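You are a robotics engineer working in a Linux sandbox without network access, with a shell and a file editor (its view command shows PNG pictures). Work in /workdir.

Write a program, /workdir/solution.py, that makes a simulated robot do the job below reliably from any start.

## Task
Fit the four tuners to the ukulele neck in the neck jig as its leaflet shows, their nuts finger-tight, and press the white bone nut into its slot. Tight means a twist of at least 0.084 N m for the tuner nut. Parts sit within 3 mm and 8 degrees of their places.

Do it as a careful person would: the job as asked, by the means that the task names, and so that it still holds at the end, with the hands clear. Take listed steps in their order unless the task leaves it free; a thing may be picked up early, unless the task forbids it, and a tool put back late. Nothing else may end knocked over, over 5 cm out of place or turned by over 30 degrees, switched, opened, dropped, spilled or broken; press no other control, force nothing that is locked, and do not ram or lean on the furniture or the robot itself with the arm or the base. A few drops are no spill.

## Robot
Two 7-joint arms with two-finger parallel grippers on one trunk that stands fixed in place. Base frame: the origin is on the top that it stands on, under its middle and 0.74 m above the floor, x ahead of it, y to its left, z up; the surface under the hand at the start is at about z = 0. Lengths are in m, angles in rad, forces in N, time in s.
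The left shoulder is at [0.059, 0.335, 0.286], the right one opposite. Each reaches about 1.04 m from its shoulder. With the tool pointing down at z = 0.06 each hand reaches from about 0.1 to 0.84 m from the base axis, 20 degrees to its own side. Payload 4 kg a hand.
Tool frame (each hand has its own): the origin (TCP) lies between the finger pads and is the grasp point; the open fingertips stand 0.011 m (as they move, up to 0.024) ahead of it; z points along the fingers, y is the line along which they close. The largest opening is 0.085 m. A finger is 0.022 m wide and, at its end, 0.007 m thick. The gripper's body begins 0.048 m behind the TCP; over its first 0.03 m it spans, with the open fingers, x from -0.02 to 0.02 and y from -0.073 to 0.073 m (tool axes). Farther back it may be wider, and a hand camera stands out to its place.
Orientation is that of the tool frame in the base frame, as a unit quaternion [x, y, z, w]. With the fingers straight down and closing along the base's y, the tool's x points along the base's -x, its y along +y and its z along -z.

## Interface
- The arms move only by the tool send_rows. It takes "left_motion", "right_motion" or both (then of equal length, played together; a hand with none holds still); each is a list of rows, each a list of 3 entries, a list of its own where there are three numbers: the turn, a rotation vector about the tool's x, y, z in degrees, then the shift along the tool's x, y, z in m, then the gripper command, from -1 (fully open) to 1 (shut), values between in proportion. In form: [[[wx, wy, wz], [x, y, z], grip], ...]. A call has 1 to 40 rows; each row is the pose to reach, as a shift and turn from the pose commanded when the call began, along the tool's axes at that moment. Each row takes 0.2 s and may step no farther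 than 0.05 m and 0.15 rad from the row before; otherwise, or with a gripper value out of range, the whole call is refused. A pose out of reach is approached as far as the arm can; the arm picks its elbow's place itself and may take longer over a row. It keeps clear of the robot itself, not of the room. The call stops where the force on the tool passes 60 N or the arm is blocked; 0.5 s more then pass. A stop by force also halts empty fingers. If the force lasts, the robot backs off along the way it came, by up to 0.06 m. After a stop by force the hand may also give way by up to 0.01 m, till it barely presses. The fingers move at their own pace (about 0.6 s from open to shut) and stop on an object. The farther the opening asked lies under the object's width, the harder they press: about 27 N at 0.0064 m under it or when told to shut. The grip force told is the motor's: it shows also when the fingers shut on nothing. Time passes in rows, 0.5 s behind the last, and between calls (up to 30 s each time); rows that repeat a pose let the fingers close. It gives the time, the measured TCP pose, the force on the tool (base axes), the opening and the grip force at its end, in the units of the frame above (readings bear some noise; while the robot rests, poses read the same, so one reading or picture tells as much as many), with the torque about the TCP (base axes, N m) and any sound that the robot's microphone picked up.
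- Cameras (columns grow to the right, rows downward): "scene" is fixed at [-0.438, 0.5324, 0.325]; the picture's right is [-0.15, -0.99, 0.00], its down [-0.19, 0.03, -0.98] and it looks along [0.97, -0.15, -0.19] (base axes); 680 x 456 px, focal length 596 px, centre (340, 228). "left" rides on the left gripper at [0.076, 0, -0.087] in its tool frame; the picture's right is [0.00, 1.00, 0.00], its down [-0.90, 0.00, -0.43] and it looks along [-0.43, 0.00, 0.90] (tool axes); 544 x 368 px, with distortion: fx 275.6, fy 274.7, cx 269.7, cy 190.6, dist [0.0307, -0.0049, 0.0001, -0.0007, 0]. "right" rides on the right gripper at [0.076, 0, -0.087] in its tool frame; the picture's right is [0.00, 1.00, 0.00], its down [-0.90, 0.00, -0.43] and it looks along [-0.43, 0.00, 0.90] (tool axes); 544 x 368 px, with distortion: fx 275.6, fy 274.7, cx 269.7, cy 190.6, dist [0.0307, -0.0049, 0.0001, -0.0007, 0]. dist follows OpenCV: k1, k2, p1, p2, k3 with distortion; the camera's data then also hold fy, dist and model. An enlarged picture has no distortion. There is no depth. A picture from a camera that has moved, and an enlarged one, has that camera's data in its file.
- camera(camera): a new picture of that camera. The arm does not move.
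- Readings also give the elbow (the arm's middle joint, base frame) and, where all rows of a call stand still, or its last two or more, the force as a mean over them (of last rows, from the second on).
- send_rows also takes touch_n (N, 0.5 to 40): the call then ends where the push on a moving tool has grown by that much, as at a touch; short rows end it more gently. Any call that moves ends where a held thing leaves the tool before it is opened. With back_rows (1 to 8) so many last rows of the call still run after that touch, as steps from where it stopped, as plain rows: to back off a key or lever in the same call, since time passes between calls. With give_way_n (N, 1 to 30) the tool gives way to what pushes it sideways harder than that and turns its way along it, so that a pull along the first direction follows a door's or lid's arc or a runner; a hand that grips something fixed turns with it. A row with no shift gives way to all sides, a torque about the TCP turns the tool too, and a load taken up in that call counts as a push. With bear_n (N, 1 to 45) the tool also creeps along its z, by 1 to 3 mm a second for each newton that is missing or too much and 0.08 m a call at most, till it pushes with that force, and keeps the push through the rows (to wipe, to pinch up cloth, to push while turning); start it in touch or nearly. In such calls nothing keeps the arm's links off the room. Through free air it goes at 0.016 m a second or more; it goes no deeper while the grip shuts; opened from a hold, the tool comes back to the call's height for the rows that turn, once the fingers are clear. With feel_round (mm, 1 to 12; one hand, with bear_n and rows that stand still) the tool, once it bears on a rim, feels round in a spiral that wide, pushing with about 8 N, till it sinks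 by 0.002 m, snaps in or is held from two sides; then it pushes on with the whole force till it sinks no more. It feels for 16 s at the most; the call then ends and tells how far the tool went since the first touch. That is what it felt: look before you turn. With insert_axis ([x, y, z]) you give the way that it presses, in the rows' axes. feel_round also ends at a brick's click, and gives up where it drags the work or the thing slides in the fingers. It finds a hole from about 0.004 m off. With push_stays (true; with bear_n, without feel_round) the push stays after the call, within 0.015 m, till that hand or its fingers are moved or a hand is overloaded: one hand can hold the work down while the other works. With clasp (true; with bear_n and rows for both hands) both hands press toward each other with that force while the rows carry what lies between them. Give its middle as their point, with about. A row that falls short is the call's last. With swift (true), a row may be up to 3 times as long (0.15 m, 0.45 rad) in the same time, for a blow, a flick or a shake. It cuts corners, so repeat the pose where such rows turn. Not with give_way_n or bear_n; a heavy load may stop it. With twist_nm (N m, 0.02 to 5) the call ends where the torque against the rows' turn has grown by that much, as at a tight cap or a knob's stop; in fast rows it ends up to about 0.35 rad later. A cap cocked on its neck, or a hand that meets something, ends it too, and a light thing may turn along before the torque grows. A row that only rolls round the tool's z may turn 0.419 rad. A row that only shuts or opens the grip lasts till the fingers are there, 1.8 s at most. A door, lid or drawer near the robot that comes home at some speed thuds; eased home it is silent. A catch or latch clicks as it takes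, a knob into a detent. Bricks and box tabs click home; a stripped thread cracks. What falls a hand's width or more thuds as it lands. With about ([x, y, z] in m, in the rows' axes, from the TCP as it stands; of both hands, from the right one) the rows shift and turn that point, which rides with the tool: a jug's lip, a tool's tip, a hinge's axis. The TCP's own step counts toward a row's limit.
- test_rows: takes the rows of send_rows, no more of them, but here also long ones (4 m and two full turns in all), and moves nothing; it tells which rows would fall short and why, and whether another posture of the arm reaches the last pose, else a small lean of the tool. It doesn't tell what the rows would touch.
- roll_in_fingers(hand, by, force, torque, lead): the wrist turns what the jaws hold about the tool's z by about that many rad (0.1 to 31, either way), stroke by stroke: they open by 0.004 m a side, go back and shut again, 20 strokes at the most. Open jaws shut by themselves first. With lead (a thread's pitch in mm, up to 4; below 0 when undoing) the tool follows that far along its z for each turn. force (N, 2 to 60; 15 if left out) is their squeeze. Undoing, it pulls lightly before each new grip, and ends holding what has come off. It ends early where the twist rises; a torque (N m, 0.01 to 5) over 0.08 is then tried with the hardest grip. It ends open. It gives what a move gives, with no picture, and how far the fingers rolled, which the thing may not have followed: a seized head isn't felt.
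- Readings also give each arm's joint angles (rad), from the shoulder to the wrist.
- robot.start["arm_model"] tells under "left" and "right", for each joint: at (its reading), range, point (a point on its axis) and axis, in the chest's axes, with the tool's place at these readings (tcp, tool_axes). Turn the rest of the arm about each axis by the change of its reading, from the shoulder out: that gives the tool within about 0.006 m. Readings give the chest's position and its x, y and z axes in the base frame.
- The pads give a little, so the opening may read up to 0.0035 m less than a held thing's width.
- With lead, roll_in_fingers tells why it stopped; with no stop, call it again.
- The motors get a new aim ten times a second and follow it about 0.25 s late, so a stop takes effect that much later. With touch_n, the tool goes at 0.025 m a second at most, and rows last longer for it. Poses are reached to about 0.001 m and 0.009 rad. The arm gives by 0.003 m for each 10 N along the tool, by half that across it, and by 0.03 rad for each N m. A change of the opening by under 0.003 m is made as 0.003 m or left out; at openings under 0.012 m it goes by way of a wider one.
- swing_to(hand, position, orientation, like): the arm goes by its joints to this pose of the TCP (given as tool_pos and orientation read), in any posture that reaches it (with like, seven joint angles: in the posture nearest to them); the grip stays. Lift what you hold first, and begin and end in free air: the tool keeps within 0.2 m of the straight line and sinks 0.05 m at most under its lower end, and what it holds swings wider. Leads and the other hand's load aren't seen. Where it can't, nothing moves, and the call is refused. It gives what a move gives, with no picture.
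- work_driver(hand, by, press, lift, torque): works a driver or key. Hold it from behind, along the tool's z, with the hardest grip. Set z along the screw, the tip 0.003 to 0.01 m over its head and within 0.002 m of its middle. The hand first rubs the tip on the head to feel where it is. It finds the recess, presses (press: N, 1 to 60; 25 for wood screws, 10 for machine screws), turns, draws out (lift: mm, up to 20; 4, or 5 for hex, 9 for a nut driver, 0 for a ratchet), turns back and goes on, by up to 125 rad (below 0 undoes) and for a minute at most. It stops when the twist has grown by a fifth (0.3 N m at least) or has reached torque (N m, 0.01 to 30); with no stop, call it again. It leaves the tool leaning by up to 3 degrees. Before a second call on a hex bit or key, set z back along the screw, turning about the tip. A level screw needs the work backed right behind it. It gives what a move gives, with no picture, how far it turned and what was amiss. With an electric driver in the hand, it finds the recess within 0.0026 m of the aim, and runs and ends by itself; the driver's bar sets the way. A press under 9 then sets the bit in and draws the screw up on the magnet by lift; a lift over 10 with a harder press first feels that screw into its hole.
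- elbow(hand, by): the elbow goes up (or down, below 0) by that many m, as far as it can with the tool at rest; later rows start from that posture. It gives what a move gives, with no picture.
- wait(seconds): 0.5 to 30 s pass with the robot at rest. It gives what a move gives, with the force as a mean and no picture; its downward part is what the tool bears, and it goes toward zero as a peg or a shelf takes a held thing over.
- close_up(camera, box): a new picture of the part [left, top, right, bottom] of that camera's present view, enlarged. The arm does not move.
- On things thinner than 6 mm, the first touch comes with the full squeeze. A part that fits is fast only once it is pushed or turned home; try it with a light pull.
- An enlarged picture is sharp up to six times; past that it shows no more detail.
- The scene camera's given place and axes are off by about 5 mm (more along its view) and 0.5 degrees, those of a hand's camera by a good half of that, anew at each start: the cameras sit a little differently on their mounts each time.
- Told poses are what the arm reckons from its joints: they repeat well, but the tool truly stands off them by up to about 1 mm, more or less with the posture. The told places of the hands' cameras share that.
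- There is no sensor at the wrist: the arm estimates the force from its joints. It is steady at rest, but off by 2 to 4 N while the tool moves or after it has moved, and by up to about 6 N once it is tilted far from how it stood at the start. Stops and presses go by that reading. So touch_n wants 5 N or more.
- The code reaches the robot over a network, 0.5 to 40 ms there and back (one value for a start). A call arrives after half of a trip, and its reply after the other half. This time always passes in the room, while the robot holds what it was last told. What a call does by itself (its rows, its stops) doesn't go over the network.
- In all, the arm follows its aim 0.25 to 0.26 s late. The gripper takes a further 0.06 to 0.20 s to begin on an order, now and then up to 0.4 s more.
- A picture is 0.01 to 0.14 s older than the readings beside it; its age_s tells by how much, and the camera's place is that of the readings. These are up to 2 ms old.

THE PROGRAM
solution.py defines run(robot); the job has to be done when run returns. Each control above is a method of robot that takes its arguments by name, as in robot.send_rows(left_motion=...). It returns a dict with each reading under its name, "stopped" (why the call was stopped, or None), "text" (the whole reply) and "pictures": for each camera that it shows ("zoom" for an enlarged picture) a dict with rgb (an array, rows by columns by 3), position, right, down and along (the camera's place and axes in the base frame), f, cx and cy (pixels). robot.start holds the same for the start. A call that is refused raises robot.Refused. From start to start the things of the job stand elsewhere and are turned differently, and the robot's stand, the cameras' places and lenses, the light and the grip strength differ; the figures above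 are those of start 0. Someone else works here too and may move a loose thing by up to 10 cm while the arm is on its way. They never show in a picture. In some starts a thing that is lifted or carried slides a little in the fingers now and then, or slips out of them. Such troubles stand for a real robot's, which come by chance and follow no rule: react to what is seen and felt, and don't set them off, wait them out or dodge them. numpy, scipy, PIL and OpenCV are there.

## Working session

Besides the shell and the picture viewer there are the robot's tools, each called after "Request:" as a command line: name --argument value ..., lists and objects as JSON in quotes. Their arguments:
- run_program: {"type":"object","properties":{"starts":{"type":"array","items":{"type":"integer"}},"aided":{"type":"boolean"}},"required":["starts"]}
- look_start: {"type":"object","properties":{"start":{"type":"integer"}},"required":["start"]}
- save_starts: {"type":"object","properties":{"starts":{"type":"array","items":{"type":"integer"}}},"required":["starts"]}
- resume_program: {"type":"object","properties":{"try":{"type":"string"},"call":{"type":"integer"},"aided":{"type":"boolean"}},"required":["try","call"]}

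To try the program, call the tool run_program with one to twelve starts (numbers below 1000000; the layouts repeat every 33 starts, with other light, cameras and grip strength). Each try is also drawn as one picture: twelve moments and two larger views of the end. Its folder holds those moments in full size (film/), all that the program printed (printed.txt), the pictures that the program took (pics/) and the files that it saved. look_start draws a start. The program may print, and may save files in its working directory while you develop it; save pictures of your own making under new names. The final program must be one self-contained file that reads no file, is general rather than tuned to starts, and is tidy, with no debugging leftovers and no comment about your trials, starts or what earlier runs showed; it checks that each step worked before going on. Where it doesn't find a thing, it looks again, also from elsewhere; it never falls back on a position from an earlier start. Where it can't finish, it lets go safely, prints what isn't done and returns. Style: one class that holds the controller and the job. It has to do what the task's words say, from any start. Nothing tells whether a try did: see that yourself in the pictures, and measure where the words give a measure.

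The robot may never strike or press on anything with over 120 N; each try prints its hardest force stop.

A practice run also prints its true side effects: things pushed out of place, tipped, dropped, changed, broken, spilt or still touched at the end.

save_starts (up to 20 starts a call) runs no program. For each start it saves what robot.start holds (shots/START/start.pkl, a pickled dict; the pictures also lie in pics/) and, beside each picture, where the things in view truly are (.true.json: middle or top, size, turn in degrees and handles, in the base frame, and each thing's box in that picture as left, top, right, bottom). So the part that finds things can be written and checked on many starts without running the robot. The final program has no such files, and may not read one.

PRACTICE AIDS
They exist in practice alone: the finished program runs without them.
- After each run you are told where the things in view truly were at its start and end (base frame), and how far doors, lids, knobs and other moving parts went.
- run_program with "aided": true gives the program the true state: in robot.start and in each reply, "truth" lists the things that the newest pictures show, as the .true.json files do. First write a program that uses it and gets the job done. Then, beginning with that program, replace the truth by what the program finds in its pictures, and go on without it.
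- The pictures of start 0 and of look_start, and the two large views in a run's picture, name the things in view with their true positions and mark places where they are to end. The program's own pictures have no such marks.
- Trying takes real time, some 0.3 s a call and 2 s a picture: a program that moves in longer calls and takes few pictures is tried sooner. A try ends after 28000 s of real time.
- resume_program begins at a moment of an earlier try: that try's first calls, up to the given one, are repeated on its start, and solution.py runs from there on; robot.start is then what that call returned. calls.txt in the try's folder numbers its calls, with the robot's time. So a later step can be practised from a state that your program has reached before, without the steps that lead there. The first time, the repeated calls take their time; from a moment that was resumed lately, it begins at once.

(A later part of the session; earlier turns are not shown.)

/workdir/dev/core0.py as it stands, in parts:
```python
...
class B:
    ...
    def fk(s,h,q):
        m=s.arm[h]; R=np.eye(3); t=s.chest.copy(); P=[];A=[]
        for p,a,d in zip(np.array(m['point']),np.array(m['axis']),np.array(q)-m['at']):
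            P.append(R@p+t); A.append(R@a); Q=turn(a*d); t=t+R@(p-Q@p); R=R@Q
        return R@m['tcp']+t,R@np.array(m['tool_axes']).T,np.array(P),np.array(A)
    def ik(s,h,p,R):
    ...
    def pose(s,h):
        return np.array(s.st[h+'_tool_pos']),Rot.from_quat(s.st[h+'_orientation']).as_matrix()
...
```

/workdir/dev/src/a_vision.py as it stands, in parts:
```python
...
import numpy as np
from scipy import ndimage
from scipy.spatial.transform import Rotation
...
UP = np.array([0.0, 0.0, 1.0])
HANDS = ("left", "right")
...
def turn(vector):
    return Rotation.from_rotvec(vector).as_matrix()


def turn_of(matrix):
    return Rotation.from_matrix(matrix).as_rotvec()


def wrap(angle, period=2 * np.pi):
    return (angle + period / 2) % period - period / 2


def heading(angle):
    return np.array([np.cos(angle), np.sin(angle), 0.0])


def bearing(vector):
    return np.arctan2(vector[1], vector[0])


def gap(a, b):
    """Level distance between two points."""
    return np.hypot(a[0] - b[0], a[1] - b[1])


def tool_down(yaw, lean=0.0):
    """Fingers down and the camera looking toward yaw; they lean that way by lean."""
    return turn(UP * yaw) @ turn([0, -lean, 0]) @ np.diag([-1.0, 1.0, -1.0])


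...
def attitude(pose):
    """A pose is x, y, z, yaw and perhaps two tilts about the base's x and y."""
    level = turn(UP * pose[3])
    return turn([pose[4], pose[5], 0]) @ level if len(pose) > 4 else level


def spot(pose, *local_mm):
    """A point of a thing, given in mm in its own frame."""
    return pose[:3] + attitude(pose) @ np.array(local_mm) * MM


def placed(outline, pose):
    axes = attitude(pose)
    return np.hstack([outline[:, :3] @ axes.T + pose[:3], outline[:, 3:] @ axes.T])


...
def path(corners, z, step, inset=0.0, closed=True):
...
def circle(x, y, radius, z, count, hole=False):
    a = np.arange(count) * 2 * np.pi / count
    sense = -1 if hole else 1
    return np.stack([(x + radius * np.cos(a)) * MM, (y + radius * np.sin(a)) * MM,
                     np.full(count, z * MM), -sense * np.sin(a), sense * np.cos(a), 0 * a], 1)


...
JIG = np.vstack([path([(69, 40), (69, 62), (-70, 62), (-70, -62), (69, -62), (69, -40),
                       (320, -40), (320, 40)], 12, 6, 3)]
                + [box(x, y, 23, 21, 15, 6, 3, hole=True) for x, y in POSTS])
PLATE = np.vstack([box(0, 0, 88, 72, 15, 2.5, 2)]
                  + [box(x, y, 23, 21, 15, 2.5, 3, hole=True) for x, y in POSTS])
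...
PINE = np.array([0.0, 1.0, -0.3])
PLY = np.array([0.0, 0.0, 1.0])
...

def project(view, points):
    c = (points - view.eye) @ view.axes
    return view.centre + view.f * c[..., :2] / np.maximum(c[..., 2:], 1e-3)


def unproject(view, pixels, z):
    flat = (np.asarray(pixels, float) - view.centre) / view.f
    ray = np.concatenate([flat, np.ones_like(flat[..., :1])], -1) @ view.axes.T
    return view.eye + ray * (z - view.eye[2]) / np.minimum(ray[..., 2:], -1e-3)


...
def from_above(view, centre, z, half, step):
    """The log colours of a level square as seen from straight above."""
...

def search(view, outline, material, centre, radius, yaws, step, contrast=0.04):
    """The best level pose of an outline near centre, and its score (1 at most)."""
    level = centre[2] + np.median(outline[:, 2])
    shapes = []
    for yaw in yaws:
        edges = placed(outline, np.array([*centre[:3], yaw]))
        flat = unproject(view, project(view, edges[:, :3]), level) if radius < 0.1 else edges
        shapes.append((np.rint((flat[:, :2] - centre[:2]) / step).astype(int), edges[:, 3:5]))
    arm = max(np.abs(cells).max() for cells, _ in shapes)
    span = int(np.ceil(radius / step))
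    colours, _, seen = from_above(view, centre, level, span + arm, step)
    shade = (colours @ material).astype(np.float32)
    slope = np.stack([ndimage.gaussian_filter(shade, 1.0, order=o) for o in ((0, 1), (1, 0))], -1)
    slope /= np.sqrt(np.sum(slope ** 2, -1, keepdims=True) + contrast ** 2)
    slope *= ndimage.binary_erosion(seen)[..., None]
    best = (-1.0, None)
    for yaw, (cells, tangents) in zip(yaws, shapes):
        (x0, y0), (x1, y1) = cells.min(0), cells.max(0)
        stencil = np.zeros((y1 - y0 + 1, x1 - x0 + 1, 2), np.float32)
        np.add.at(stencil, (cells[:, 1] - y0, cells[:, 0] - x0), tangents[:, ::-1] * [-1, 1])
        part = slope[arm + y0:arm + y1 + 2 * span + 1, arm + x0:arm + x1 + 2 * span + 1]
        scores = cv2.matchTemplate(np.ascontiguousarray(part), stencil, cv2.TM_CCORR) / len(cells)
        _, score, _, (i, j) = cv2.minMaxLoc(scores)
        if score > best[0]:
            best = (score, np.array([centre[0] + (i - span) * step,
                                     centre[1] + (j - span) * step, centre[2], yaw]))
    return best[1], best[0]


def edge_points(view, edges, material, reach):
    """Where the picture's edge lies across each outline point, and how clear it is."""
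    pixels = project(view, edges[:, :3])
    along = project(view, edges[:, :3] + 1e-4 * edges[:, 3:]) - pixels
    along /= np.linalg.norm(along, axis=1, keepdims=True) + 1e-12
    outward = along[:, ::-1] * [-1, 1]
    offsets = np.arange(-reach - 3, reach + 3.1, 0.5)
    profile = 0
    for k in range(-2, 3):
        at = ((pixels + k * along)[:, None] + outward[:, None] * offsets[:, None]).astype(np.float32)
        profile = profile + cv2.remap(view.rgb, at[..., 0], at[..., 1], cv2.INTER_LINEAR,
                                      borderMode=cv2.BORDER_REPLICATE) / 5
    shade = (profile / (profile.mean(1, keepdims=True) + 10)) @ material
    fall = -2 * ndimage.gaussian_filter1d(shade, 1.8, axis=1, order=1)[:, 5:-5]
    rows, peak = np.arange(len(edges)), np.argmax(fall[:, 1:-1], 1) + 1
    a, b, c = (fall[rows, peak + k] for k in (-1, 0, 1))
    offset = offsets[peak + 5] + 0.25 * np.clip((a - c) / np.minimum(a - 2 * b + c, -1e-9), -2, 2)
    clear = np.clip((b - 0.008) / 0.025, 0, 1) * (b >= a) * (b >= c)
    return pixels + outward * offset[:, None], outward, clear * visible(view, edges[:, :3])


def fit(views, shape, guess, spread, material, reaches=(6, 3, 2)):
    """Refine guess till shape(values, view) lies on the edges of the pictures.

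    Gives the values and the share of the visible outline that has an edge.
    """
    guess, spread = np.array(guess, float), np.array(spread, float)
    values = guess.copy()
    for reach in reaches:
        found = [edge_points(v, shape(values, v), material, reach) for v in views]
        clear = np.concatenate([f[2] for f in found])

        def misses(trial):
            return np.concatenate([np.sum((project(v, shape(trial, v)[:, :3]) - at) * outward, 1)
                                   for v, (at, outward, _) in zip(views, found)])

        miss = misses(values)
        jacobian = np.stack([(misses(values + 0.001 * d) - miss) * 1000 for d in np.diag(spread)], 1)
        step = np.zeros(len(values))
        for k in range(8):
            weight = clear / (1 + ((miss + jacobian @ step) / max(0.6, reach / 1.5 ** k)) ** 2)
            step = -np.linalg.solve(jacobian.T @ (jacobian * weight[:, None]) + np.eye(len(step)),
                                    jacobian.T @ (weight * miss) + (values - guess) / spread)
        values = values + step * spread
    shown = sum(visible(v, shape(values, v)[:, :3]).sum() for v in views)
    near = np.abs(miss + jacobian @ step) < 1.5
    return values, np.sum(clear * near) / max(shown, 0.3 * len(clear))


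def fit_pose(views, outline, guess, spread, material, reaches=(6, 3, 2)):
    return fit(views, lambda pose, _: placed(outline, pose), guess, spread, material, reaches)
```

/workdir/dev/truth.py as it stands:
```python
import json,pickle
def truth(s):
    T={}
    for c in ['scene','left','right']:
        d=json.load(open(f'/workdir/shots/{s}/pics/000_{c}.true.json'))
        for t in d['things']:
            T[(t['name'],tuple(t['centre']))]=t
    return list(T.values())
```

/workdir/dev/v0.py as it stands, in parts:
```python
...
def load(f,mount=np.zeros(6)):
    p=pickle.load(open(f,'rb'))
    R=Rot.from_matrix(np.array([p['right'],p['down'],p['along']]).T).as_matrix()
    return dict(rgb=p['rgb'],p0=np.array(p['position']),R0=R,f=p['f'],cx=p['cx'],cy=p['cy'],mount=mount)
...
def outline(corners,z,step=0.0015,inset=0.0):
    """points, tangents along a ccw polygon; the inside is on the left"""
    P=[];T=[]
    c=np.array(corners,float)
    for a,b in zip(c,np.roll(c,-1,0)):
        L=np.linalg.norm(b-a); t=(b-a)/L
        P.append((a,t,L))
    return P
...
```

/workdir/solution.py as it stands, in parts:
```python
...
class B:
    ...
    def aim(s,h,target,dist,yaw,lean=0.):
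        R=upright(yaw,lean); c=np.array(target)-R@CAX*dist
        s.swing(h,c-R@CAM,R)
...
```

View /workdir/dev/m.png

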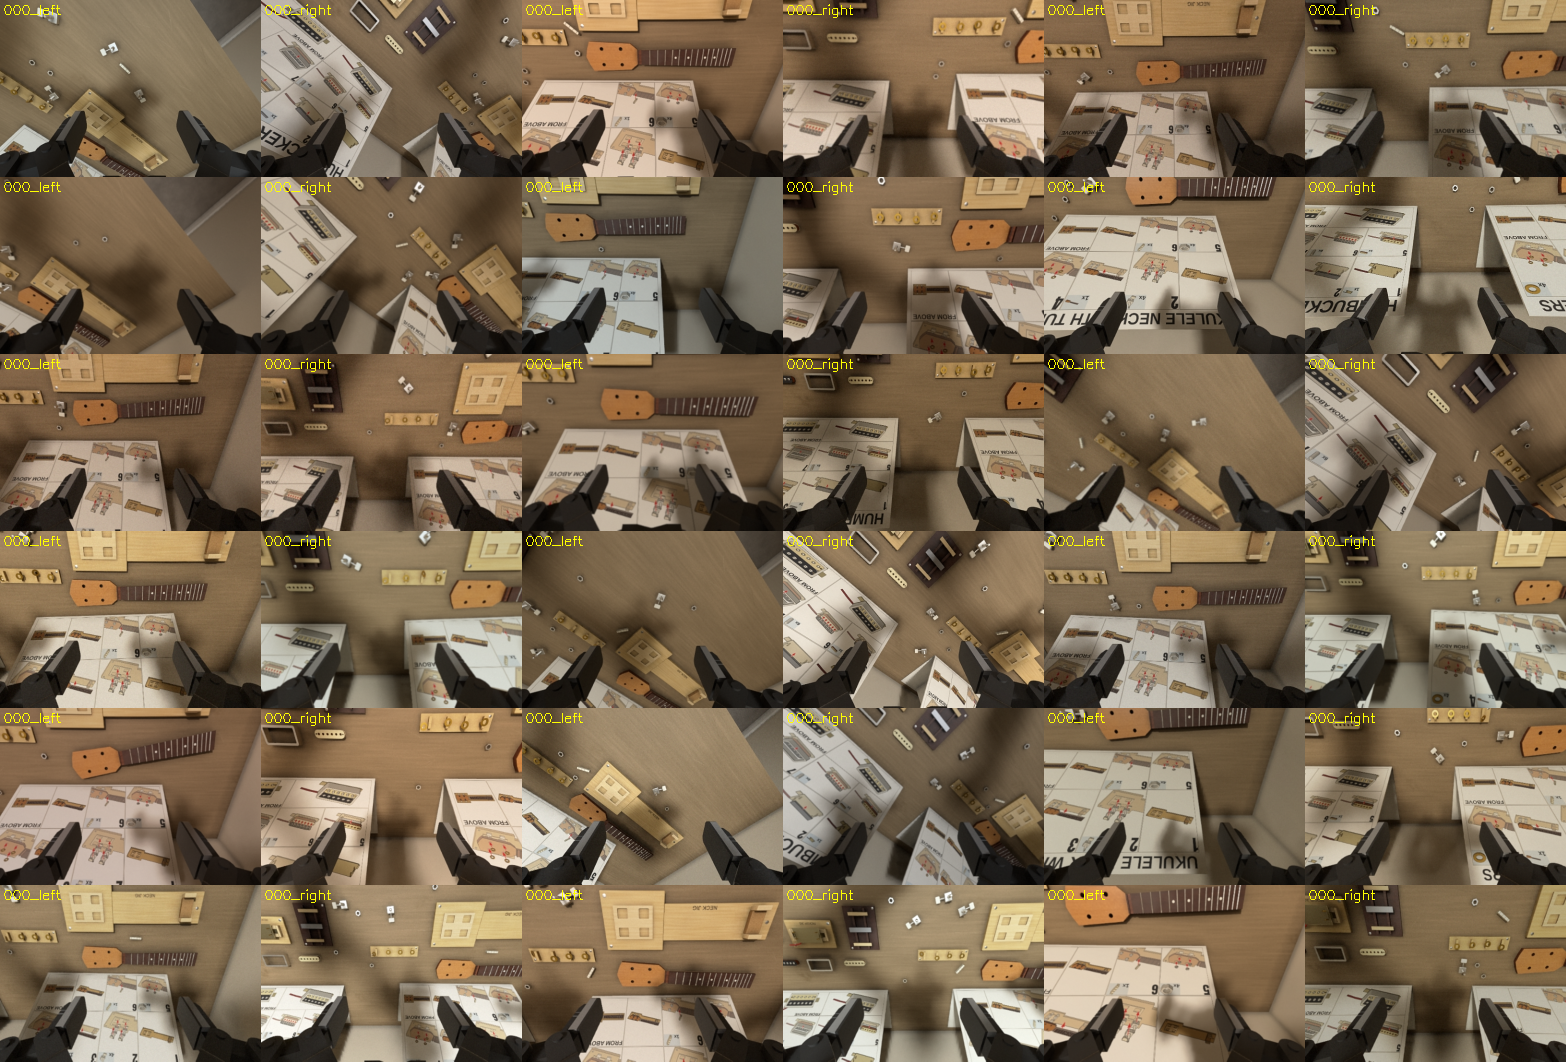

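```bash
cd /workdir; cat > dev/geo3.py <<'E'
import sys,pickle; sys.path.insert(0,'/workdir/dev')
from truth import truth
from core0 import *
from types import SimpleNamespace
def rect(t):
    a=np.radians(t['yaw']); u=np.array([np.cos(a),np.sin(a)]); v=np.array([-u[1],u[0]]); c=np.array(t['centre'][:2]); s=t['size']
    P=[]
    for k in np.linspace(-1,1,21):
        P+=[c+k*u*s[0]/2+v*s[1]/2,c+k*u*s[0]/2-v*s[1]/2,c+u*s[0]/2+k*v*s[1]/2,c-u*s[0]/2+k*v*s[1]/2]
    return np.array(P)
for s in range(33):
    T=[t for t in truth(s) if 'washer' not in t['name']]
    mine=[t for t in T if t['name'] in('ukulele tuner','tuner nut','white bone nut')]
    g=[]
    for a in mine:
        for b in T:
            if a is b: continue
            d=np.linalg.norm(rect(a)[:,None]-rect(b)[None],axis=2).min()
            if d<0.03: g.append('%s-%s %.0f'%(a['name'][-5:],b['name'][-7:],d*1000))
    st=pickle.load(open(f'/workdir/shots/{s}/start.pkl','rb')); b=B(SimpleNamespace(start=st)); out=[]
    for h in ('left','right'):
        q0=np.array(st[h+'_joint angles']); p,R=b.pose(h); q1=b.ik(h,p,R)
        P=np.array([b.fk(h,q0+(q1-q0)*t)[0] for t in np.linspace(0,1,20)])-p
        out.append('%s p%s q3 %.1f dev %s'%(h[0],np.round(p,2),q0[2],np.round(P[np.argmax(np.linalg.norm(P,axis=1))],2)))
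    print(s,' '.join(out),'|',', '.join(g))
E
python3 dev/geo3.py
```

```text
0 l p[0.44 0.55 0.26] q3 0.6 dev [-0. -0. -0.] r p[0.38 0.01 0.35] q3 0.0 dev [-0.  0. -0.] | tuner-ner nut 29, tuner-ner nut 25, r nut-e tuner 29, r nut-e tuner 25
1 l p[0.45 0.09 0.27] q3 -0.5 dev [-0.  0. -0.] r p[ 0.49 -0.33  0.25] q3 -1.2 dev [-0.01  0.   -0.03] | r nut-ner nut 17, r nut-le neck 15, r nut-ner nut 17, e nut-le neck 18
2 l p[0.42 0.19 0.31] q3 -0.7 dev [-0.    0.   -0.01] r p[ 0.45 -0.11  0.28] q3 -0.6 dev [-0.   -0.   -0.01] | tuner-leaflet 25
3 l p[0.41 0.63 0.3 ] q3 0.2 dev [-0. -0. -0.] r p[0.45 0.09 0.31] q3 0.0 dev [0. 0. 0.] | tuner-le neck 17
4 l p[0.46 0.29 0.3 ] q3 -1.2 dev [-0.01 -0.   -0.03] r p[ 0.45 -0.09  0.25] q3 -0.5 dev [-0. -0. -0.] | tuner-ner nut 29, r nut-le neck 19, r nut-leaflet 21, r nut-e tuner 29
5 l p[0.43 0.15 0.33] q3 -0.6 dev [-0.   -0.   -0.01] r p[ 0.46 -0.29  0.33] q3 -1.5 dev [-0.01  0.01 -0.04] | tuner-ner nut 23, r nut-leaflet 27, r nut-e tuner 23, r nut-ner nut 27, r nut-ner nut 27, r nut-leaflet 29
6 l p[0.44 0.13 0.31] q3 -0.6 dev [-0.    0.   -0.01] r p[ 0.38 -0.27  0.32] q3 1.3 dev [-0.03 -0.01  0.07] | tuner-one nut 16, tuner-le neck 16, tuner-ner nut 28, r nut-e tuner 28, e nut-e tuner 16
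7 l p[0.45 0.11 0.26] q3 -0.6 dev [-0.  0. -0.] r p[ 0.46 -0.3   0.34] q3 -1.4 dev [-0.01  0.01 -0.04] | 
8 l p[0.39 0.44 0.32] q3 0.6 dev [-0.  0. -0.] r p[0.38 0.02 0.27] q3 -0.0 dev [-0.  0. -0.] | 
9 l p[0.43 0.17 0.3 ] q3 -0.6 dev [-0.  0. -0.] r p[ 0.43 -0.16  0.27] q3 -0.7 dev [-0.   -0.   -0.01] | tuner-ner nut 16, r nut-e tuner 16
10 l p[0.41 0.46 0.27] q3 0.6 dev [-0.  0. -0.] r p[0.37 0.07 0.31] q3 0.0 dev [-0.  0.  0.] | 
11 l p[0.43 0.17 0.31] q3 -0.5 dev [-0.  0. -0.] r p[ 0.44 -0.14  0.34] q3 -0.7 dev [-0.   -0.   -0.01] | tuner-e tuner 20, tuner-e tuner 20, tuner-leaflet 27
12 l p[0.43 0.17 0.3 ] q3 -0.9 dev [-0.    0.   -0.01] r p[ 0.46 -0.3   0.27] q3 -1.5 dev [-0.03  0.01 -0.05] | tuner-ner nut 21, tuner-ner nut 27, r nut-e tuner 21, r nut-e tuner 27
13 l p[0.49 0.53 0.33] q3 0.8 dev [-0.    0.   -0.01] r p[0.38 0.02 0.34] q3 0.0 dev [-0.  0.  0.] | r nut-one nut 25, e nut-ner nut 25
14 l p[0.47 0.27 0.31] q3 -1.0 dev [-0.01 -0.   -0.02] r p[ 0.43 -0.16  0.32] q3 -0.8 dev [-0.   -0.   -0.01] | tuner-le neck 25
15 l p[0.41 0.21 0.35] q3 -0.6 dev [ 0. -0. -0.] r p[ 0.36 -0.11  0.36] q3 -0.3 dev [ 0. -0. -0.] | tuner-ner nut 20, r nut-e tuner 20, e nut-le neck 24
16 l p[0.38 0.03 0.26] q3 -0.1 dev [-0.  0.  0.] r p[ 0.35 -0.3   0.34] q3 1.1 dev [-0.03 -0.01  0.05] | tuner-e tuner 26, tuner-e tuner 26
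17 l p[0.54 0.23 0.25] q3 -1.1 dev [-0.02 -0.01 -0.03] r p[ 0.4  -0.22  0.28] q3 -1.2 dev [-0.01 -0.   -0.02] | tuner-ner nut 21, r nut-e tuner 21, r nut-ner nut 25, r nut-ner nut 25, r nut-leaflet 26
18 l p[0.42 0.18 0.28] q3 -0.6 dev [-0.  0. -0.] r p[ 0.41 -0.2   0.33] q3 -1.2 dev [-0.01  0.   -0.02] | tuner- magnet 30
19 l p[0.44 0.14 0.33] q3 -0.7 dev [-0.    0.   -0.01] r p[ 0.42 -0.18  0.34] q3 -0.8 dev [-0.    0.   -0.01] | 
20 l p[0.46 0.59 0.29] q3 0.4 dev [-0. -0. -0.] r p[0.38 0.02 0.3 ] q3 0.0 dev [-0.  0. -0.] | tuner-ner nut 22, r nut-e tuner 22
21 l p[0.44 0.13 0.31] q3 -0.5 dev [-0.  0. -0.] r p[ 0.48 -0.34  0.26] q3 1.1 dev [-0.01 -0.   -0.02] | tuner-ner nut 23, tuner-ner nut 29, r nut-le neck 20, r nut-e tuner 23, r nut-e tuner 29
22 l p[0.49 0.53 0.29] q3 0.8 dev [-0.    0.   -0.01] r p[0.38 0.01 0.33] q3 -0.0 dev [-0.  0. -0.] | 
23 l p[0.5  0.22 0.26] q3 -0.9 dev [-0.01 -0.   -0.01] r p[ 0.46 -0.29  0.26] q3 -1.5 dev [-0.03  0.01 -0.05] | tuner-leaflet 24
24 l p[0.41 0.35 0.29] q3 -1.3 dev [-0.06 -0.01  0.12] r p[0.38 0.01 0.35] q3 0.0 dev [-0. -0. -0.] | tuner-ner nut 25, r nut-e tuner 25
25 l p[0.43 0.16 0.27] q3 -0.7 dev [-0.    0.   -0.01] r p[ 0.43 -0.15  0.29] q3 -0.7 dev [-0.   -0.   -0.01] | tuner-ner nut 20, r nut-e tuner 20
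26 l p[0.45 0.07 0.26] q3 -0.4 dev [-0.  0. -0.] r p[ 0.36 -0.29  0.36] q3 1.2 dev [-0.03 -0.01  0.05] | tuner-ner nut 16, r nut-e tuner 16
27 l p[0.49 0.24 0.29] q3 -1.3 dev [-0.02 -0.01 -0.03] r p[ 0.43 -0.16  0.3 ] q3 -0.8 dev [-0.   -0.   -0.01] | tuner-ner nut 30, tuner-leaflet 27, r nut-e tuner 30
28 l p[0.51 0.35 0.27] q3 -0.9 dev [-0.01 -0.   -0.02] r p[ 0.44 -0.14  0.27] q3 -0.7 dev [-0.   -0.   -0.01] | tuner-e tuner 28, tuner-e tuner 28
29 l p[0.46 0.07 0.27] q3 -0.4 dev [-0.  0. -0.] r p[ 0.44 -0.32  0.25] q3 -1.6 dev [-0.04  0.01 -0.05] | r nut-ner nut 21, r nut-ner nut 21
30 l p[0.43 0.17 0.29] q3 -0.7 dev [-0.    0.   -0.01] r p[ 0.5  -0.21  0.29] q3 -1.0 dev [-0.01  0.   -0.02] | 
31 l p[0.46 0.06 0.28] q3 -0.3 dev [-0.  0. -0.] r p[ 0.37 -0.28  0.33] q3 1.3 dev [-0.03 -0.01  0.06] | tuner-ner nut 25, r nut-e tuner 25, r nut-ner nut 16, r nut-ner nut 16
32 l p[0.44 0.12 0.27] q3 -0.5 dev [-0.  0. -0.] r p[ 0.36 -0.28  0.36] q3 1.2 dev [-0.03 -0.01  0.05] | r nut-one nut 28, e nut-ner nut 28
```

```bash
cd /workdir; cat > dev/src/b_control.py <<'E'


# ---------------------------------------------------------------- the robot

CARRY = 0.092           # height of the TCP between places
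PARKED = 0.47           # height of the TCP of the idle hand
WRIST = 0.31            # from the TCP back to the middle of the wrist
TOUCH = 7.0             # N


class UkuleleFitter:
    """Drives the two arms and does the job, step by step."""

    def __init__(self, robot):
        self.robot, self.now = robot, robot.start
        self.arms = robot.start["arm_model"]
        self.chest = np.array(robot.start["chest position"])
        self.shoulder, self.aim, self.grip, self.told_mount = {}, {}, {}, {}
        for hand in HANDS:
            arm, picture = self.arms[hand], robot.start["pictures"][hand]
            tcp, tool = self.forward(hand, arm["at"])[:2]
            self.shoulder[hand] = self.chest + [*arm["point"][0][:2], 0]
            self.aim[hand], self.grip[hand] = (tcp, tool), -1.0
            self.told_mount[hand] = (tool.T @ (picture["position"] - tcp), tool.T @ camera_axes(picture))
        self.mount = dict(self.told_mount)
        self.active = None      # the hand that is down at work
        self.jig = None         # its pose as first seen
        self.jig_for = {}       # its pose as each calibrated hand reckons it
        self.known = []         # things seen lying about
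        self.rounds = 0         # how often the table was looked over

    # ------------------------------------------------------------ arms

    def pose(self, hand):
        return (np.array(self.now[hand + "_tool_pos"]),
                Rotation.from_quat(self.now[hand + "_orientation"]).as_matrix())

    def width(self, hand):
        return self.now[hand + "_width"]

    def forward(self, hand, joints):
        """The TCP, the tool's axes, and each joint's place and axis."""
        arm = self.arms[hand]
        axes, origin, points, hinges = np.eye(3), self.chest, [], []
        turns = turn(np.array(arm["axis"]) * (np.array(joints) - arm["at"])[:, None])
        for point, hinge, bend in zip(np.array(arm["point"]), arm["axis"], turns):
            points.append(origin + axes @ point)
            hinges.append(axes @ hinge)
            origin, axes = origin + axes @ (point - bend @ point), axes @ bend
        return (origin + axes @ arm["tcp"], axes @ np.array(arm["tool_axes"]).T,
                np.array(points), np.array(hinges))

    def joints_for(self, hand, position, axes):
        """The joint angles that give this pose with the elbow straight up."""
        out = bearing(position - WRIST * axes[:, 2] - self.shoulder[hand])
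        joints = np.array([out * self.arms[hand]["axis"][0][2], 0.6, 0, 1.6, 0, 0.9, 0])
        _, tool, _, hinges = self.forward(hand, joints)
        joints[6] = np.arctan2(np.cross(tool[:, 0], axes[:, 0]) @ hinges[6], tool[:, 0] @ axes[:, 0])
        free = [0, 1, 3, 4, 5, 6]
        for _ in range(30):
            tcp, tool, points, hinges = self.forward(hand, joints)
            miss = np.r_[position - tcp, 0.3 * turn_of(axes @ tool.T)]
            if np.abs(miss).max() < 5e-4:
                break
            jacobian = np.vstack([np.cross(hinges, tcp - points).T, 0.3 * hinges.T])[:, free]
            step = np.linalg.solve(jacobian.T @ jacobian + 1e-4 * np.eye(6), jacobian.T @ miss)
            joints[free] += np.clip(step, -0.4, 0.4)
        joints[6] = wrap(joints[6])
        return joints

    def order(self, hand, control, goal, arguments):
        """Give one order and keep track of the pose that the arm is then told to hold."""
        self.now = getattr(self.robot, control)(**arguments)
        position, axes = self.pose(hand)
        off, twist = position - goal[0], turn_of(axes @ goal[1].T)
        if self.now["stopped"] or np.linalg.norm(off) > 0.002 or np.linalg.norm(twist) > 0.02:
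            self.aim[hand] = (position, axes)
        else:
            self.aim[hand] = (goal[0] + 0.2 * off, turn(0.2 * twist) @ goal[1])
        return not self.now["stopped"]

    def play(self, hand, poses, **options):
        """Go through these poses, one to a row; false if the arm was stopped."""
        for first in range(0, len(poses), 40):
            (start, tool), part = self.aim[hand], poses[first:first + 40]
            rows = [[np.degrees(turn_of(tool.T @ axes)).round(6).tolist(),
                     (tool.T @ (position - start)).round(7).tolist(), self.grip[hand]]
                    for position, axes in part]
            if not self.order(hand, "send_rows", part[-1], {hand + "_motion": rows, **options}):
                return False
        return True

    def move(self, hand, position, axes=None, step=0.035, **options):
        start, tool = self.aim[hand]
        twist = np.zeros(3) if axes is None else turn_of(axes @ tool.T)
        count = int(max(np.linalg.norm(position - start) / step, np.linalg.norm(twist) / 0.12)) + 1
        return self.play(hand, [(start + t * (position - start), turn(t * twist) @ tool)
                                for t in np.arange(1, count + 1) / count], **options)

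    def rise(self, hand, height=CARRY, **options):
        position = self.aim[hand][0]
        if position[2] < height - 0.003:
            self.move(hand, np.array([*position[:2], height]), **options)

    def roll(self, hand, angle):
        position, tool = self.aim[hand]
        count = int(abs(angle) / 0.3) + 1
        self.play(hand, [(position, tool @ turn(UP * angle * k / count)) for k in range(1, count + 1)])

    def spread(self, hand, width):
        """Set the opening for the rows to come."""
        self.grip[hand] = float(np.clip(1 - width / 0.0425, -1, 1))

    def fingers(self, hand, width):
        self.spread(hand, width)
        self.play(hand, [self.aim[hand]])

    def swing(self, hand, position, axes):
        self.order(hand, "swing_to", (position, axes), {
            "hand": hand, "position": position.tolist(),
            "orientation": Rotation.from_matrix(axes).as_quat().tolist(),
            "like": self.joints_for(hand, position, axes).tolist()})

    def glide(self, hand, position, axes):
        """Go straight, but round the mast and the shoulder, the hand turning with the arm."""
        (start, tool), shoulder = self.aim[hand], self.shoulder[hand]
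        swung = wrap(bearing(position - shoulder) - bearing(start - shoulder))
        twist = turn_of(turn(-swung * UP) @ axes @ tool.T)
        count = int(max(np.linalg.norm(position - start) / 0.03,
                        (abs(swung) + np.linalg.norm(twist)) / 0.09)) + 1
        poses = []
        for t in np.arange(1, count + 1) / count:
            point = start + t * (position - start)
            for centre, radius in ((self.chest, 0.17), (shoulder, 0.27)):
                near = min(radius, gap(start, centre) + t, gap(position, centre) + 1 - t)
                point = point + max(0, near - gap(point, centre)) * heading(bearing(point - centre))
            swung = wrap(bearing(point - shoulder) - bearing(start - shoulder))
            poses.append((point, turn(swung * UP) @ turn(t * twist) @ tool))
        for last, pose in zip([(start, tool)] + poses, poses):
            if np.linalg.norm(pose[0] - last[0]) > 0.049 or np.linalg.norm(turn_of(pose[1] @ last[1].T)) > 0.148:
                return self.swing(hand, position, axes)
        self.play(hand, poses)

    def travel(self, hand, position, axes):
        """Go to a pose in free air; true if the hand got there."""
        self.take_turn(hand)
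        self.rise(hand, min(position[2], 0.2))
        start, tool = self.aim[hand]
        wanted = self.joints_for(hand, position, axes)
        spin = wanted[6] - self.now[hand + "_joint angles"][6]
        rolls = abs(spin) > 0.4
        first = self.room_round(start) > self.room_round(position)
        if rolls and first:
            self.roll(hand, spin)
        self.glide(hand, position, axes @ turn(-spin * UP) if rolls and not first else axes)
        if rolls and not first:
            self.roll(hand, spin)
        if abs(self.now[hand + "_joint angles"][2]) > 0.35 or not self.is_at(hand, position, axes):
            self.swing(hand, position, axes)
        return self.is_at(hand, position, axes)

    def is_at(self, hand, position, axes):
        tcp, tool = self.pose(hand)
        return np.linalg.norm(tcp - position) < 0.003 and np.linalg.norm(turn_of(tool @ axes.T)) < 0.03

    def take_turn(self, hand):
        """Let one hand work at a time, with the other one out of its way."""
        if self.active != hand:
            self.park(HANDS[hand == "left"])
            self.active = hand

    def park(self, hand):
        shoulder = self.shoulder[hand]
        spots = [np.array([*(shoulder + 0.38 * heading(a))[:2], PARKED])
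                 for a in np.radians(np.arange(-45, 61, 15))]
        limit = max(0.3, self.on_jig(shoulder)[0]) + 0.01
        free = [p for p in spots if self.on_jig(p)[1] > -0.24 and self.on_jig(p)[0] < limit]
        self.rise(hand, 0.2)
        if free:
            position = max(free, key=lambda p: gap(p, spot(self.jig, -100, 0, 0)))
            if gap(self.aim[hand][0], position) > 0.02 or self.aim[hand][0][2] < PARKED - 0.02:
                outward = bearing(position - shoulder)
                yaw = min((outward - 0.4, outward + 0.4), key=lambda a: abs(
                    self.joints_for(hand, position, tool_down(a))[6] - self.now[hand + "_joint angles"][6]))
                self.swing(hand, position, tool_down(yaw))

    # ------------------------------------------------------------ choice of a posture

    def on_jig(self, point):
        """A point in the jig's frame."""
        return (point - self.jig[:3]) @ attitude(self.jig)

    def room_round(self, point):
        """Level distance to the mast, an arm's foot, or the leaflets behind the work."""
        return min(gap(point, self.chest) - 0.04, self.on_jig(point)[1] + 0.185 + 0.35 * point[2],
                   *(gap(point, foot) - 0.07 for foot in self.shoulder.values()))

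    def strain(self, hand, position, axes):
        """How awkward a pose is for this arm; over 100 if it is out of reach."""
        stretch = np.linalg.norm(position - WRIST * axes[:, 2] - self.shoulder[hand])
        if not 0.252 < stretch < 0.726:
            return 200.0
        cost = 150 * max(0, 0.28 - stretch, stretch - 0.68)
        for local, radius in (([0.08, 0, -0.1], 0.09), ([0, 0.05, -0.06], 0.04), ([0, -0.05, -0.06], 0.04)):
            cost += 100 * max(0, radius - self.room_round(position + axes @ local))
        roll = abs(self.joints_for(hand, position, axes)[6])
        return cost + (200 if roll > 3.0 else 10 * max(0, roll - 2.8))

    def easiest(self, ways):
        """The way with the least cost; each has a hand, its poses and a cost of its own."""
        best, least = None, 100.0
        for way in sorted(ways, key=lambda w: w.cost):
            cost = way.cost + 2.0 * (way.hand != self.active)
            for position, axes in way.poses:
                cost += self.strain(way.hand, position, axes) if cost < least else 0
            if cost < least:
                best, least = way, cost
        return best

    # ------------------------------------------------------------ cameras

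    def view_of(self, hand, picture):
        offset, axes = self.told_mount[hand]
        tool = camera_axes(picture) @ axes.T
        view = SimpleNamespace(
            rgb=picture["rgb"].astype(np.float32), size=picture["rgb"].shape[1::-1],
            f=picture["f"], centre=np.array([picture["cx"], picture["cy"]]),
            tcp=picture["position"] - tool @ offset, tool=tool, width=self.width(hand))
        return mounted(view, self.mount[hand])

    def snap(self, hand, left, top, right, bottom):
        """An enlarged part of the hand's view, given in shares of the whole."""
        box_px = [float(v) for v in np.array([left, top, right, bottom]) * np.tile(FRAME, 2)]
        return self.view_of(hand, self.robot.close_up(camera=hand, box=box_px)["pictures"]["zoom"])

    def look(self, hand, point, radius):
        """A picture that just takes in this much round a point."""
        tcp, tool = self.pose(hand)
        offset, axes = self.mount[hand]
        ray = ((point - tcp) @ tool - offset) @ axes
        half = np.clip(FOCUS * radius * np.linalg.norm(ray) / ray[2] ** 2 / FRAME[1], 0.5 / 6, 0.5)
        middle = np.clip(0.5 + FOCUS * ray[:2] / ray[2] / FRAME, half, 1 - half)
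        return self.snap(hand, *(middle - half), *(middle + half))

    # ------------------------------------------------------------ finding things

    def find_jig(self):
        """Raise the hands and look about till the jig is seen."""
        for hand in HANDS:
            position, axes = self.aim[hand]
            self.rise(hand, 0.38)
            yaw = bearing(position - self.shoulder[hand])
            yaw += np.copysign(max(0.3, abs(wrap(-yaw))), wrap(-yaw))
            self.swing(hand, self.aim[hand][0], tool_down(yaw))
        best = (0.0, None)
        for lean, side in ((-0.4, 0), (0, 0), (-0.2, 1.2), (-0.2, -1.2)):
            for hand in HANDS:
                position, axes = self.aim[hand]
                leaning = tool_down(bearing(-axes[:, 0]) + side, lean)
                self.swing(hand, position + WRIST * (leaning[:, 2] - axes[:, 2]), leaning)
                view = self.snap(hand, 0, 0, 1, 1)
                self.swing(hand, position, axes)
                found = search(view, JIG, PINE, np.array([0.45, 0.15, 0]), 0.5,
                               np.radians(np.arange(0, 360, 3)), 0.004)
                best = max([best] + found, key=lambda f: f[0])
                if best[0] > 0.58:
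                    self.jig = best[1]
                    return
        if best[0] < 0.4:
            raise RuntimeError("the jig was not found")
        self.jig = best[1]

    def calibrate(self, hand):
        """Turn the hand above the jig's pockets to learn how its camera really sits."""
        above = self.jig[:3] + 0.085 * UP
        outward = bearing(above - self.shoulder[hand])
        yaws = sorted(outward + np.radians([55, 180, 305]), key=lambda a: abs(
            self.joints_for(hand, above, tool_down(a))[6] - self.now[hand + "_joint angles"][6]))
        views, seen = [], []
        self.spread(hand, 0.085)
        for yaw in yaws:
            self.travel(hand, above, tool_down(yaw))
            views.append(self.look(hand, spot(self.jig, 0, 0, 15), 0.075))
            rough = search(views[-1], JIG, PINE, self.jig, 0.04,
                           self.jig[3] + np.radians(np.arange(-6, 7, 1.5)), 0.001)[0][1]
            seen.append(fit_pose(views[-1:], PLATE, rough, [0.003, 0.003, 0.008, 0.03], PLY, (12, 6, 3, 2))[0])
        self.mount[hand], self.jig_for[hand], share = fit_mount(views, seen, self.told_mount[hand])
        if share < 0.5:
            raise RuntimeError(f"the {hand} camera could not be set on the jig")
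        self.jig = self.jig_for[hand]
E
python3 - <<'E'
import re
p='/workdir/dev/src/a_vision.py'; s=open(p).read()
a=s.index('def search('); b=s.index('def edge_points(')
s=s[:a]+'''def search(view, outline, material, centre, radius, yaws, step, count=1, contrast=0.04):
    """The best level poses of an outline near centre, as (score, pose); 1 is a full score."""
    level = centre[2] + np.median(outline[:, 2])
    shapes = []
    for yaw in yaws:
        edges = placed(outline, np.array([*centre[:3], yaw]))
        flat = unproject(view, project(view, edges[:, :3]), level) if radius < 0.1 else edges
        shapes.append((np.rint((flat[:, :2] - centre[:2]) / step).astype(int), edges[:, 3:5]))
    arm = max(np.abs(cells).max() for cells, _ in shapes)
    span = int(np.ceil(radius / step))
    colours, _, seen = from_above(view, centre, level, span + arm, step)
    shade = (colours @ material).astype(np.float32)
    slope = np.stack([ndimage.gaussian_filter(shade, 1.0, order=o) for o in ((0, 1), (1, 0))], -1)
    slope /= np.sqrt(np.sum(slope ** 2, -1, keepdims=True) + contrast ** 2)
    slope *= ndimage.binary_erosion(seen)[..., None]
    scores, turns = np.full((2, 2 * span + 1, 2 * span + 1), -1.0)
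    for yaw, (cells, tangents) in zip(yaws, shapes):
        (x0, y0), (x1, y1) = cells.min(0), cells.max(0)
        stencil = np.zeros((y1 - y0 + 1, x1 - x0 + 1, 2), np.float32)
        np.add.at(stencil, (cells[:, 1] - y0, cells[:, 0] - x0), tangents[:, ::-1] * [-1, 1])
        part = slope[arm + y0:arm + y1 + 2 * span + 1, arm + x0:arm + x1 + 2 * span + 1]
        match = cv2.matchTemplate(np.ascontiguousarray(part), stencil, cv2.TM_CCORR) / len(cells)
        turns[match > scores], scores = yaw, np.maximum(scores, match)
    found = []
    for _ in range(count):
        _, score, _, (i, j) = cv2.minMaxLoc(scores)
        found.append((score, np.array([centre[0] + (i - span) * step,
                                       centre[1] + (j - span) * step, centre[2], turns[j, i]])))
        cv2.circle(scores, (i, j), int(0.012 / step), -1.0, -1)
    return found


'''+s[b:]
s=s.replace('''def project(view, points):''','''FRAME = np.array([544, 368])        # size of a hand camera's picture
FOCUS = 275.0                       # and its focal length, roughly


def camera_axes(picture):
    return np.array([picture["right"], picture["down"], picture["along"]]).T


def mounted(view, mount):
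    """The view with its camera at this place and with these axes in the tool's frame."""
    view.eye, view.axes = view.tcp + view.tool @ mount[0], view.tool @ mount[1]
    return view


def project(view, points):''')
s+='''

def fit_mount(views, seen, told):
    """The camera's mount and the jig's pose that explain pictures of the pocket plate.

    seen holds the plate's pose in each view, as that view's camera was placed so far.
    """
    def mount(values):
        return told[0] + values[:3], turn(values[3:6]) @ told[1]

    def jig(values):
        return np.array([values[6], values[7], 0.0, values[8]])

    def shape(values, view):
        # A camera off its place sees the same as one on it would of a moved plate.
        offset, axes = mount(values)
        back = view.axes @ (view.tool @ axes).T
        edges = placed(PLATE, jig(values))
        return np.hstack([(edges[:, :3] - view.tcp - view.tool @ offset) @ back.T + view.eye,
                          edges[:, 3:] @ back.T])

    def misses(values):
        pixels = [project(v, shape(values, v)[::6, :3]) - project(v, placed(PLATE, pose)[::6, :3])
                  for v, pose in zip(views, seen)]
        return np.r_[np.ravel(pixels), (values - guess) / spread]

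    guess = np.r_[np.zeros(6), np.mean(seen, 0)[[0, 1, 3]]]
    spread = np.array([0.004] * 3 + [0.008] * 3 + [0.02, 0.02, 0.1])
    start = optimize.least_squares(misses, guess, x_scale=spread).x
    values, share = fit(views, shape, guess, spread, PLY, (5, 3, 2), start)
    return mount(values), jig(values), share
'''
s=s.replace("from scipy import ndimage","from scipy import ndimage, optimize")
s=s.replace("def fit(views, shape, guess, spread, material, reaches=(6, 3, 2)):","def fit(views, shape, guess, spread, material, reaches=(6, 3, 2), start=None):")
s=s.replace("    values = guess.copy()\n","    values = guess if start is None else start\n")
open(p,'w').write(s)
E
cat > dev/devwrap.py <<'E'


# ======================= development wrapper (never in the final file)
import pickle, time, base64, traceback, json
np.set_printoptions(suppress=True, linewidth=200, precision=4)
LOG = open('log.txt', 'w')
def log(*a):
    print(*a, file=LOG); LOG.flush()
class Spy:
    def __init__(s, robot):
        s._r = robot; s.start = robot.start; s.Refused = robot.Refused; s.n = CALL0
    def __getattr__(s, name):
        f = getattr(s._r, name)
        def g(**k):
            s.n += 1
            try: o = f(**k)
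            except Exception as e:
                log('#%d %s REFUSED %s' % (s.n, name, e)); raise
            if name == 'close_up': return o
            h = k.get('hand') or ('left' if 'left_motion' in k else 'right')
            if name == 'wait': h = getattr(s, 'h', 'left')
            s.h = h
            extra = {a: b for a, b in k.items() if a not in ('hand', 'left_motion', 'right_motion', 'position', 'orientation', 'like')}
            if h + '_tool_pos' in o:
                known = ('time', 'left_', 'right_', 'chest', 'truth')
                rest = ' / '.join(l for l in o['text'].split('\n') if l.strip() and not l.startswith(known))
                log('#%d t%.1f %s %s n%d %s p%s F%s T%s w%.4f f%.0f q%s %s' % (s.n, o['time'], name[:5], h[0], len(k.get(h + '_motion', [])), extra or '', o[h + '_tool_pos'], o[h + '_contact_force'], o[h + '_wrist_torque'] if extra else '', o[h + '_width'], o[h + '_finger_force'], np.round(o[h + '_joint angles'], 2).tolist(), rest[:400]))
            else: log('#%d %s %s' % (s.n, name, o['text'][:600]))
            return o
        return g
class Dev(UkuleleFitter):
    def snap(s, hand, *box):
        v = UkuleleFitter.snap(s, hand, *box)
        names = [f.name for f in traceback.extract_stack() if f.name not in ('snap', 'look', '<lambda>', '<listcomp>')]
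        name = 'v%04d_%s' % (s.robot.n, names[-1])
        d = dict(v.__dict__); d['rgb'] = cv2.imencode('.png', v.rgb.astype(np.uint8)[:, :, ::-1])[1]; d['hand'] = hand
        pickle.dump(d, open(name + '.pkl', 'wb')); log('#%d picture %s' % (s.robot.n, name))
        return v
    def save(s, tag):
        d = {k: v for k, v in s.__dict__.items() if k != 'robot'}
        d['now'] = {k: v for k, v in d['now'].items() if k not in ('pictures', 'truth')}
        pickle.dump(d, open('state%04d.pkl' % s.robot.n, 'wb')); log('== state', s.robot.n, tag)
def make(robot):
    spy = Spy(robot)
    if STATE:
        d = Dev.__new__(Dev); d.__dict__.update(pickle.loads(base64.b64decode(STATE))); d.robot = spy
        return d
    return Dev(spy)
E
cat > dev/build.py <<'E'
"""build.py final | build.py dev MAIN.py [state.pkl]"""
import sys,glob,base64,re,json
sys.path.insert(0,'/workdir/dev')
src=''.join(open(f).read() for f in sorted(glob.glob('/workdir/dev/src/*.py')))
open('/workdir/dev/sol.py','w').write(src)
if sys.argv[1]=='lib': sys.exit()
if sys.argv[1]=='dev':
    state,call0='',0
    if len(sys.argv)>3:
        state=base64.b64encode(open(sys.argv[3],'rb').read()).decode(); call0=int(re.search(r'state(\d+)',sys.argv[3]).group(1))
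    main=open(sys.argv[2]).read()
    src+='\nSTATE=%r\nCALL0=%d\n'%(state,call0)+open('/workdir/dev/devwrap.py').read()
    if 'TRUTH' in main:
        from truth import truth
        import pickle
        T={}
        for s in range(33):
            st=pickle.load(open(f'/workdir/shots/{s}/start.pkl','rb'))
            T[s]=(st['left_tool_pos']+st['right_tool_pos'],[(t['name'],t['centre'],t['yaw'],t['tilt']) for t in truth(s)])
        src+='\nTRUTH=%r\n'%T
    src+=main
open('/workdir/solution.py','w').write(src)
E
cat > dev/m1.py <<'E'
def run(robot):
    d = make(robot)
    key = robot.start['left_tool_pos'] + robot.start['right_tool_pos']
    s = min(TRUTH, key=lambda k: np.abs(np.array(TRUTH[k][0]) - key).sum()); things = TRUTH[s][1]; log('layout', s)
    d.find_jig(); log('jig', d.jig)
    d.calibrate('left'); log('jig', d.jig, d.mount['left'][0] - d.told_mount['left'][0], turn_of(d.mount['left'][1] @ d.told_mount['left'][1].T)); d.save('cal')
    for x in (160, -80, -320):
        target = spot(d.jig, x, 0, 0); ways = []
        for hand in HANDS:
            for side in (0, np.pi):
                for lean in (0, 0.15, 0.3, -0.15):
                    axes = tool_down(d.jig[3] + side, lean)
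                    eye = target - (axes @ turn([0, -0.14, 0])[:, 2]) * 0.39
                    ways.append(SimpleNamespace(hand=hand, poses=[(eye - axes @ d.mount[hand][0], axes)], cost=6 * abs(lean)))
        w = d.easiest(ways); log('strip', x, w.hand, w.cost)
        d.travel(w.hand, *w.poses[0]); d.snap(w.hand, 0, 0, .53, .53); d.snap(w.hand, .47, 0, 1, .53)
    done = set()
    for name, c, yaw, tilt in things:
        if name not in ('ukulele tuner', 'tuner nut', 'white bone nut', 'brass tuner washer', 'ukulele neck'): continue
        if name == 'brass tuner washer':
            if name in done and not tilt and c[2] > .014: continue
        done.add(name); c = np.array(c); ways = []
        if name == 'ukulele neck': c = c + 0.04 * heading(d.jig[3] + np.pi)
        for hand in HANDS:
            for a in np.radians(np.arange(0, 360, 60) + yaw):
                for lean in (0, .1, .2, -.1, -.2):
                    ways.append(SimpleNamespace(hand=hand, poses=[(np.array([c[0], c[1], CARRY]), tool_down(a, lean))], cost=10 * abs(lean)))
        w = d.easiest(ways); log(name, c, yaw, tilt, w.hand, w.cost)
        if w.hand not in d.jig_for: d.calibrate(w.hand); log('jig', d.jig)
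        d.spread(w.hand, 0.06)
        if not d.travel(w.hand, *w.poses[0]): log('NOT THERE')
        d.look(w.hand, c, 0.05 if name != 'ukulele neck' else .15)
    d.save('end')
E
python3 dev/build.py dev dev/m1.py; python3 - <<'E'
import sys,time; sys.path.insert(0,'/workdir/dev')
from sol import *
import pickle
st=pickle.load(open('/workdir/shots/6/start.pkl','rb'))
u=UkuleleFitter(SimpleNamespace(start=st)); print(u.told_mount, u.shoulder)
t=time.time(); print(u.joints_for('left',np.array([.321,-.011,.09]),tool_down(0))); print(time.time()-t)
E
```

```text
{'left': (array([ 0.07538374, -0.00034488, -0.08579397]), array([[ 6.12480000e-04, -9.02720160e-01, -4.30354040e-01],
       [ 1.00010464e+00,  8.42620000e-04, -6.68220000e-04],
       [ 1.07504000e-03, -4.30295320e-01,  9.02725760e-01]])), 'right': (array([ 7.574876e-02, -5.644000e-05, -8.634560e-02]), array([[ 9.01080000e-04, -9.02860730e-01, -4.29964920e-01],
       [ 1.00000594e+00,  1.27872000e-03, -6.96090000e-04],
       [ 1.20108000e-03, -4.29957900e-01,  9.02859740e-01]]))} {'left': array([0.0601, 0.33  , 0.2859]), 'right': array([ 0.0601, -0.33  ,  0.2859])}
[ 9.14643978e-01  5.70049331e-01  0.00000000e+00  1.87275270e+00
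 -1.10020956e-04  6.98756074e-01  2.22706237e+00]
0.0017921924591064453
```

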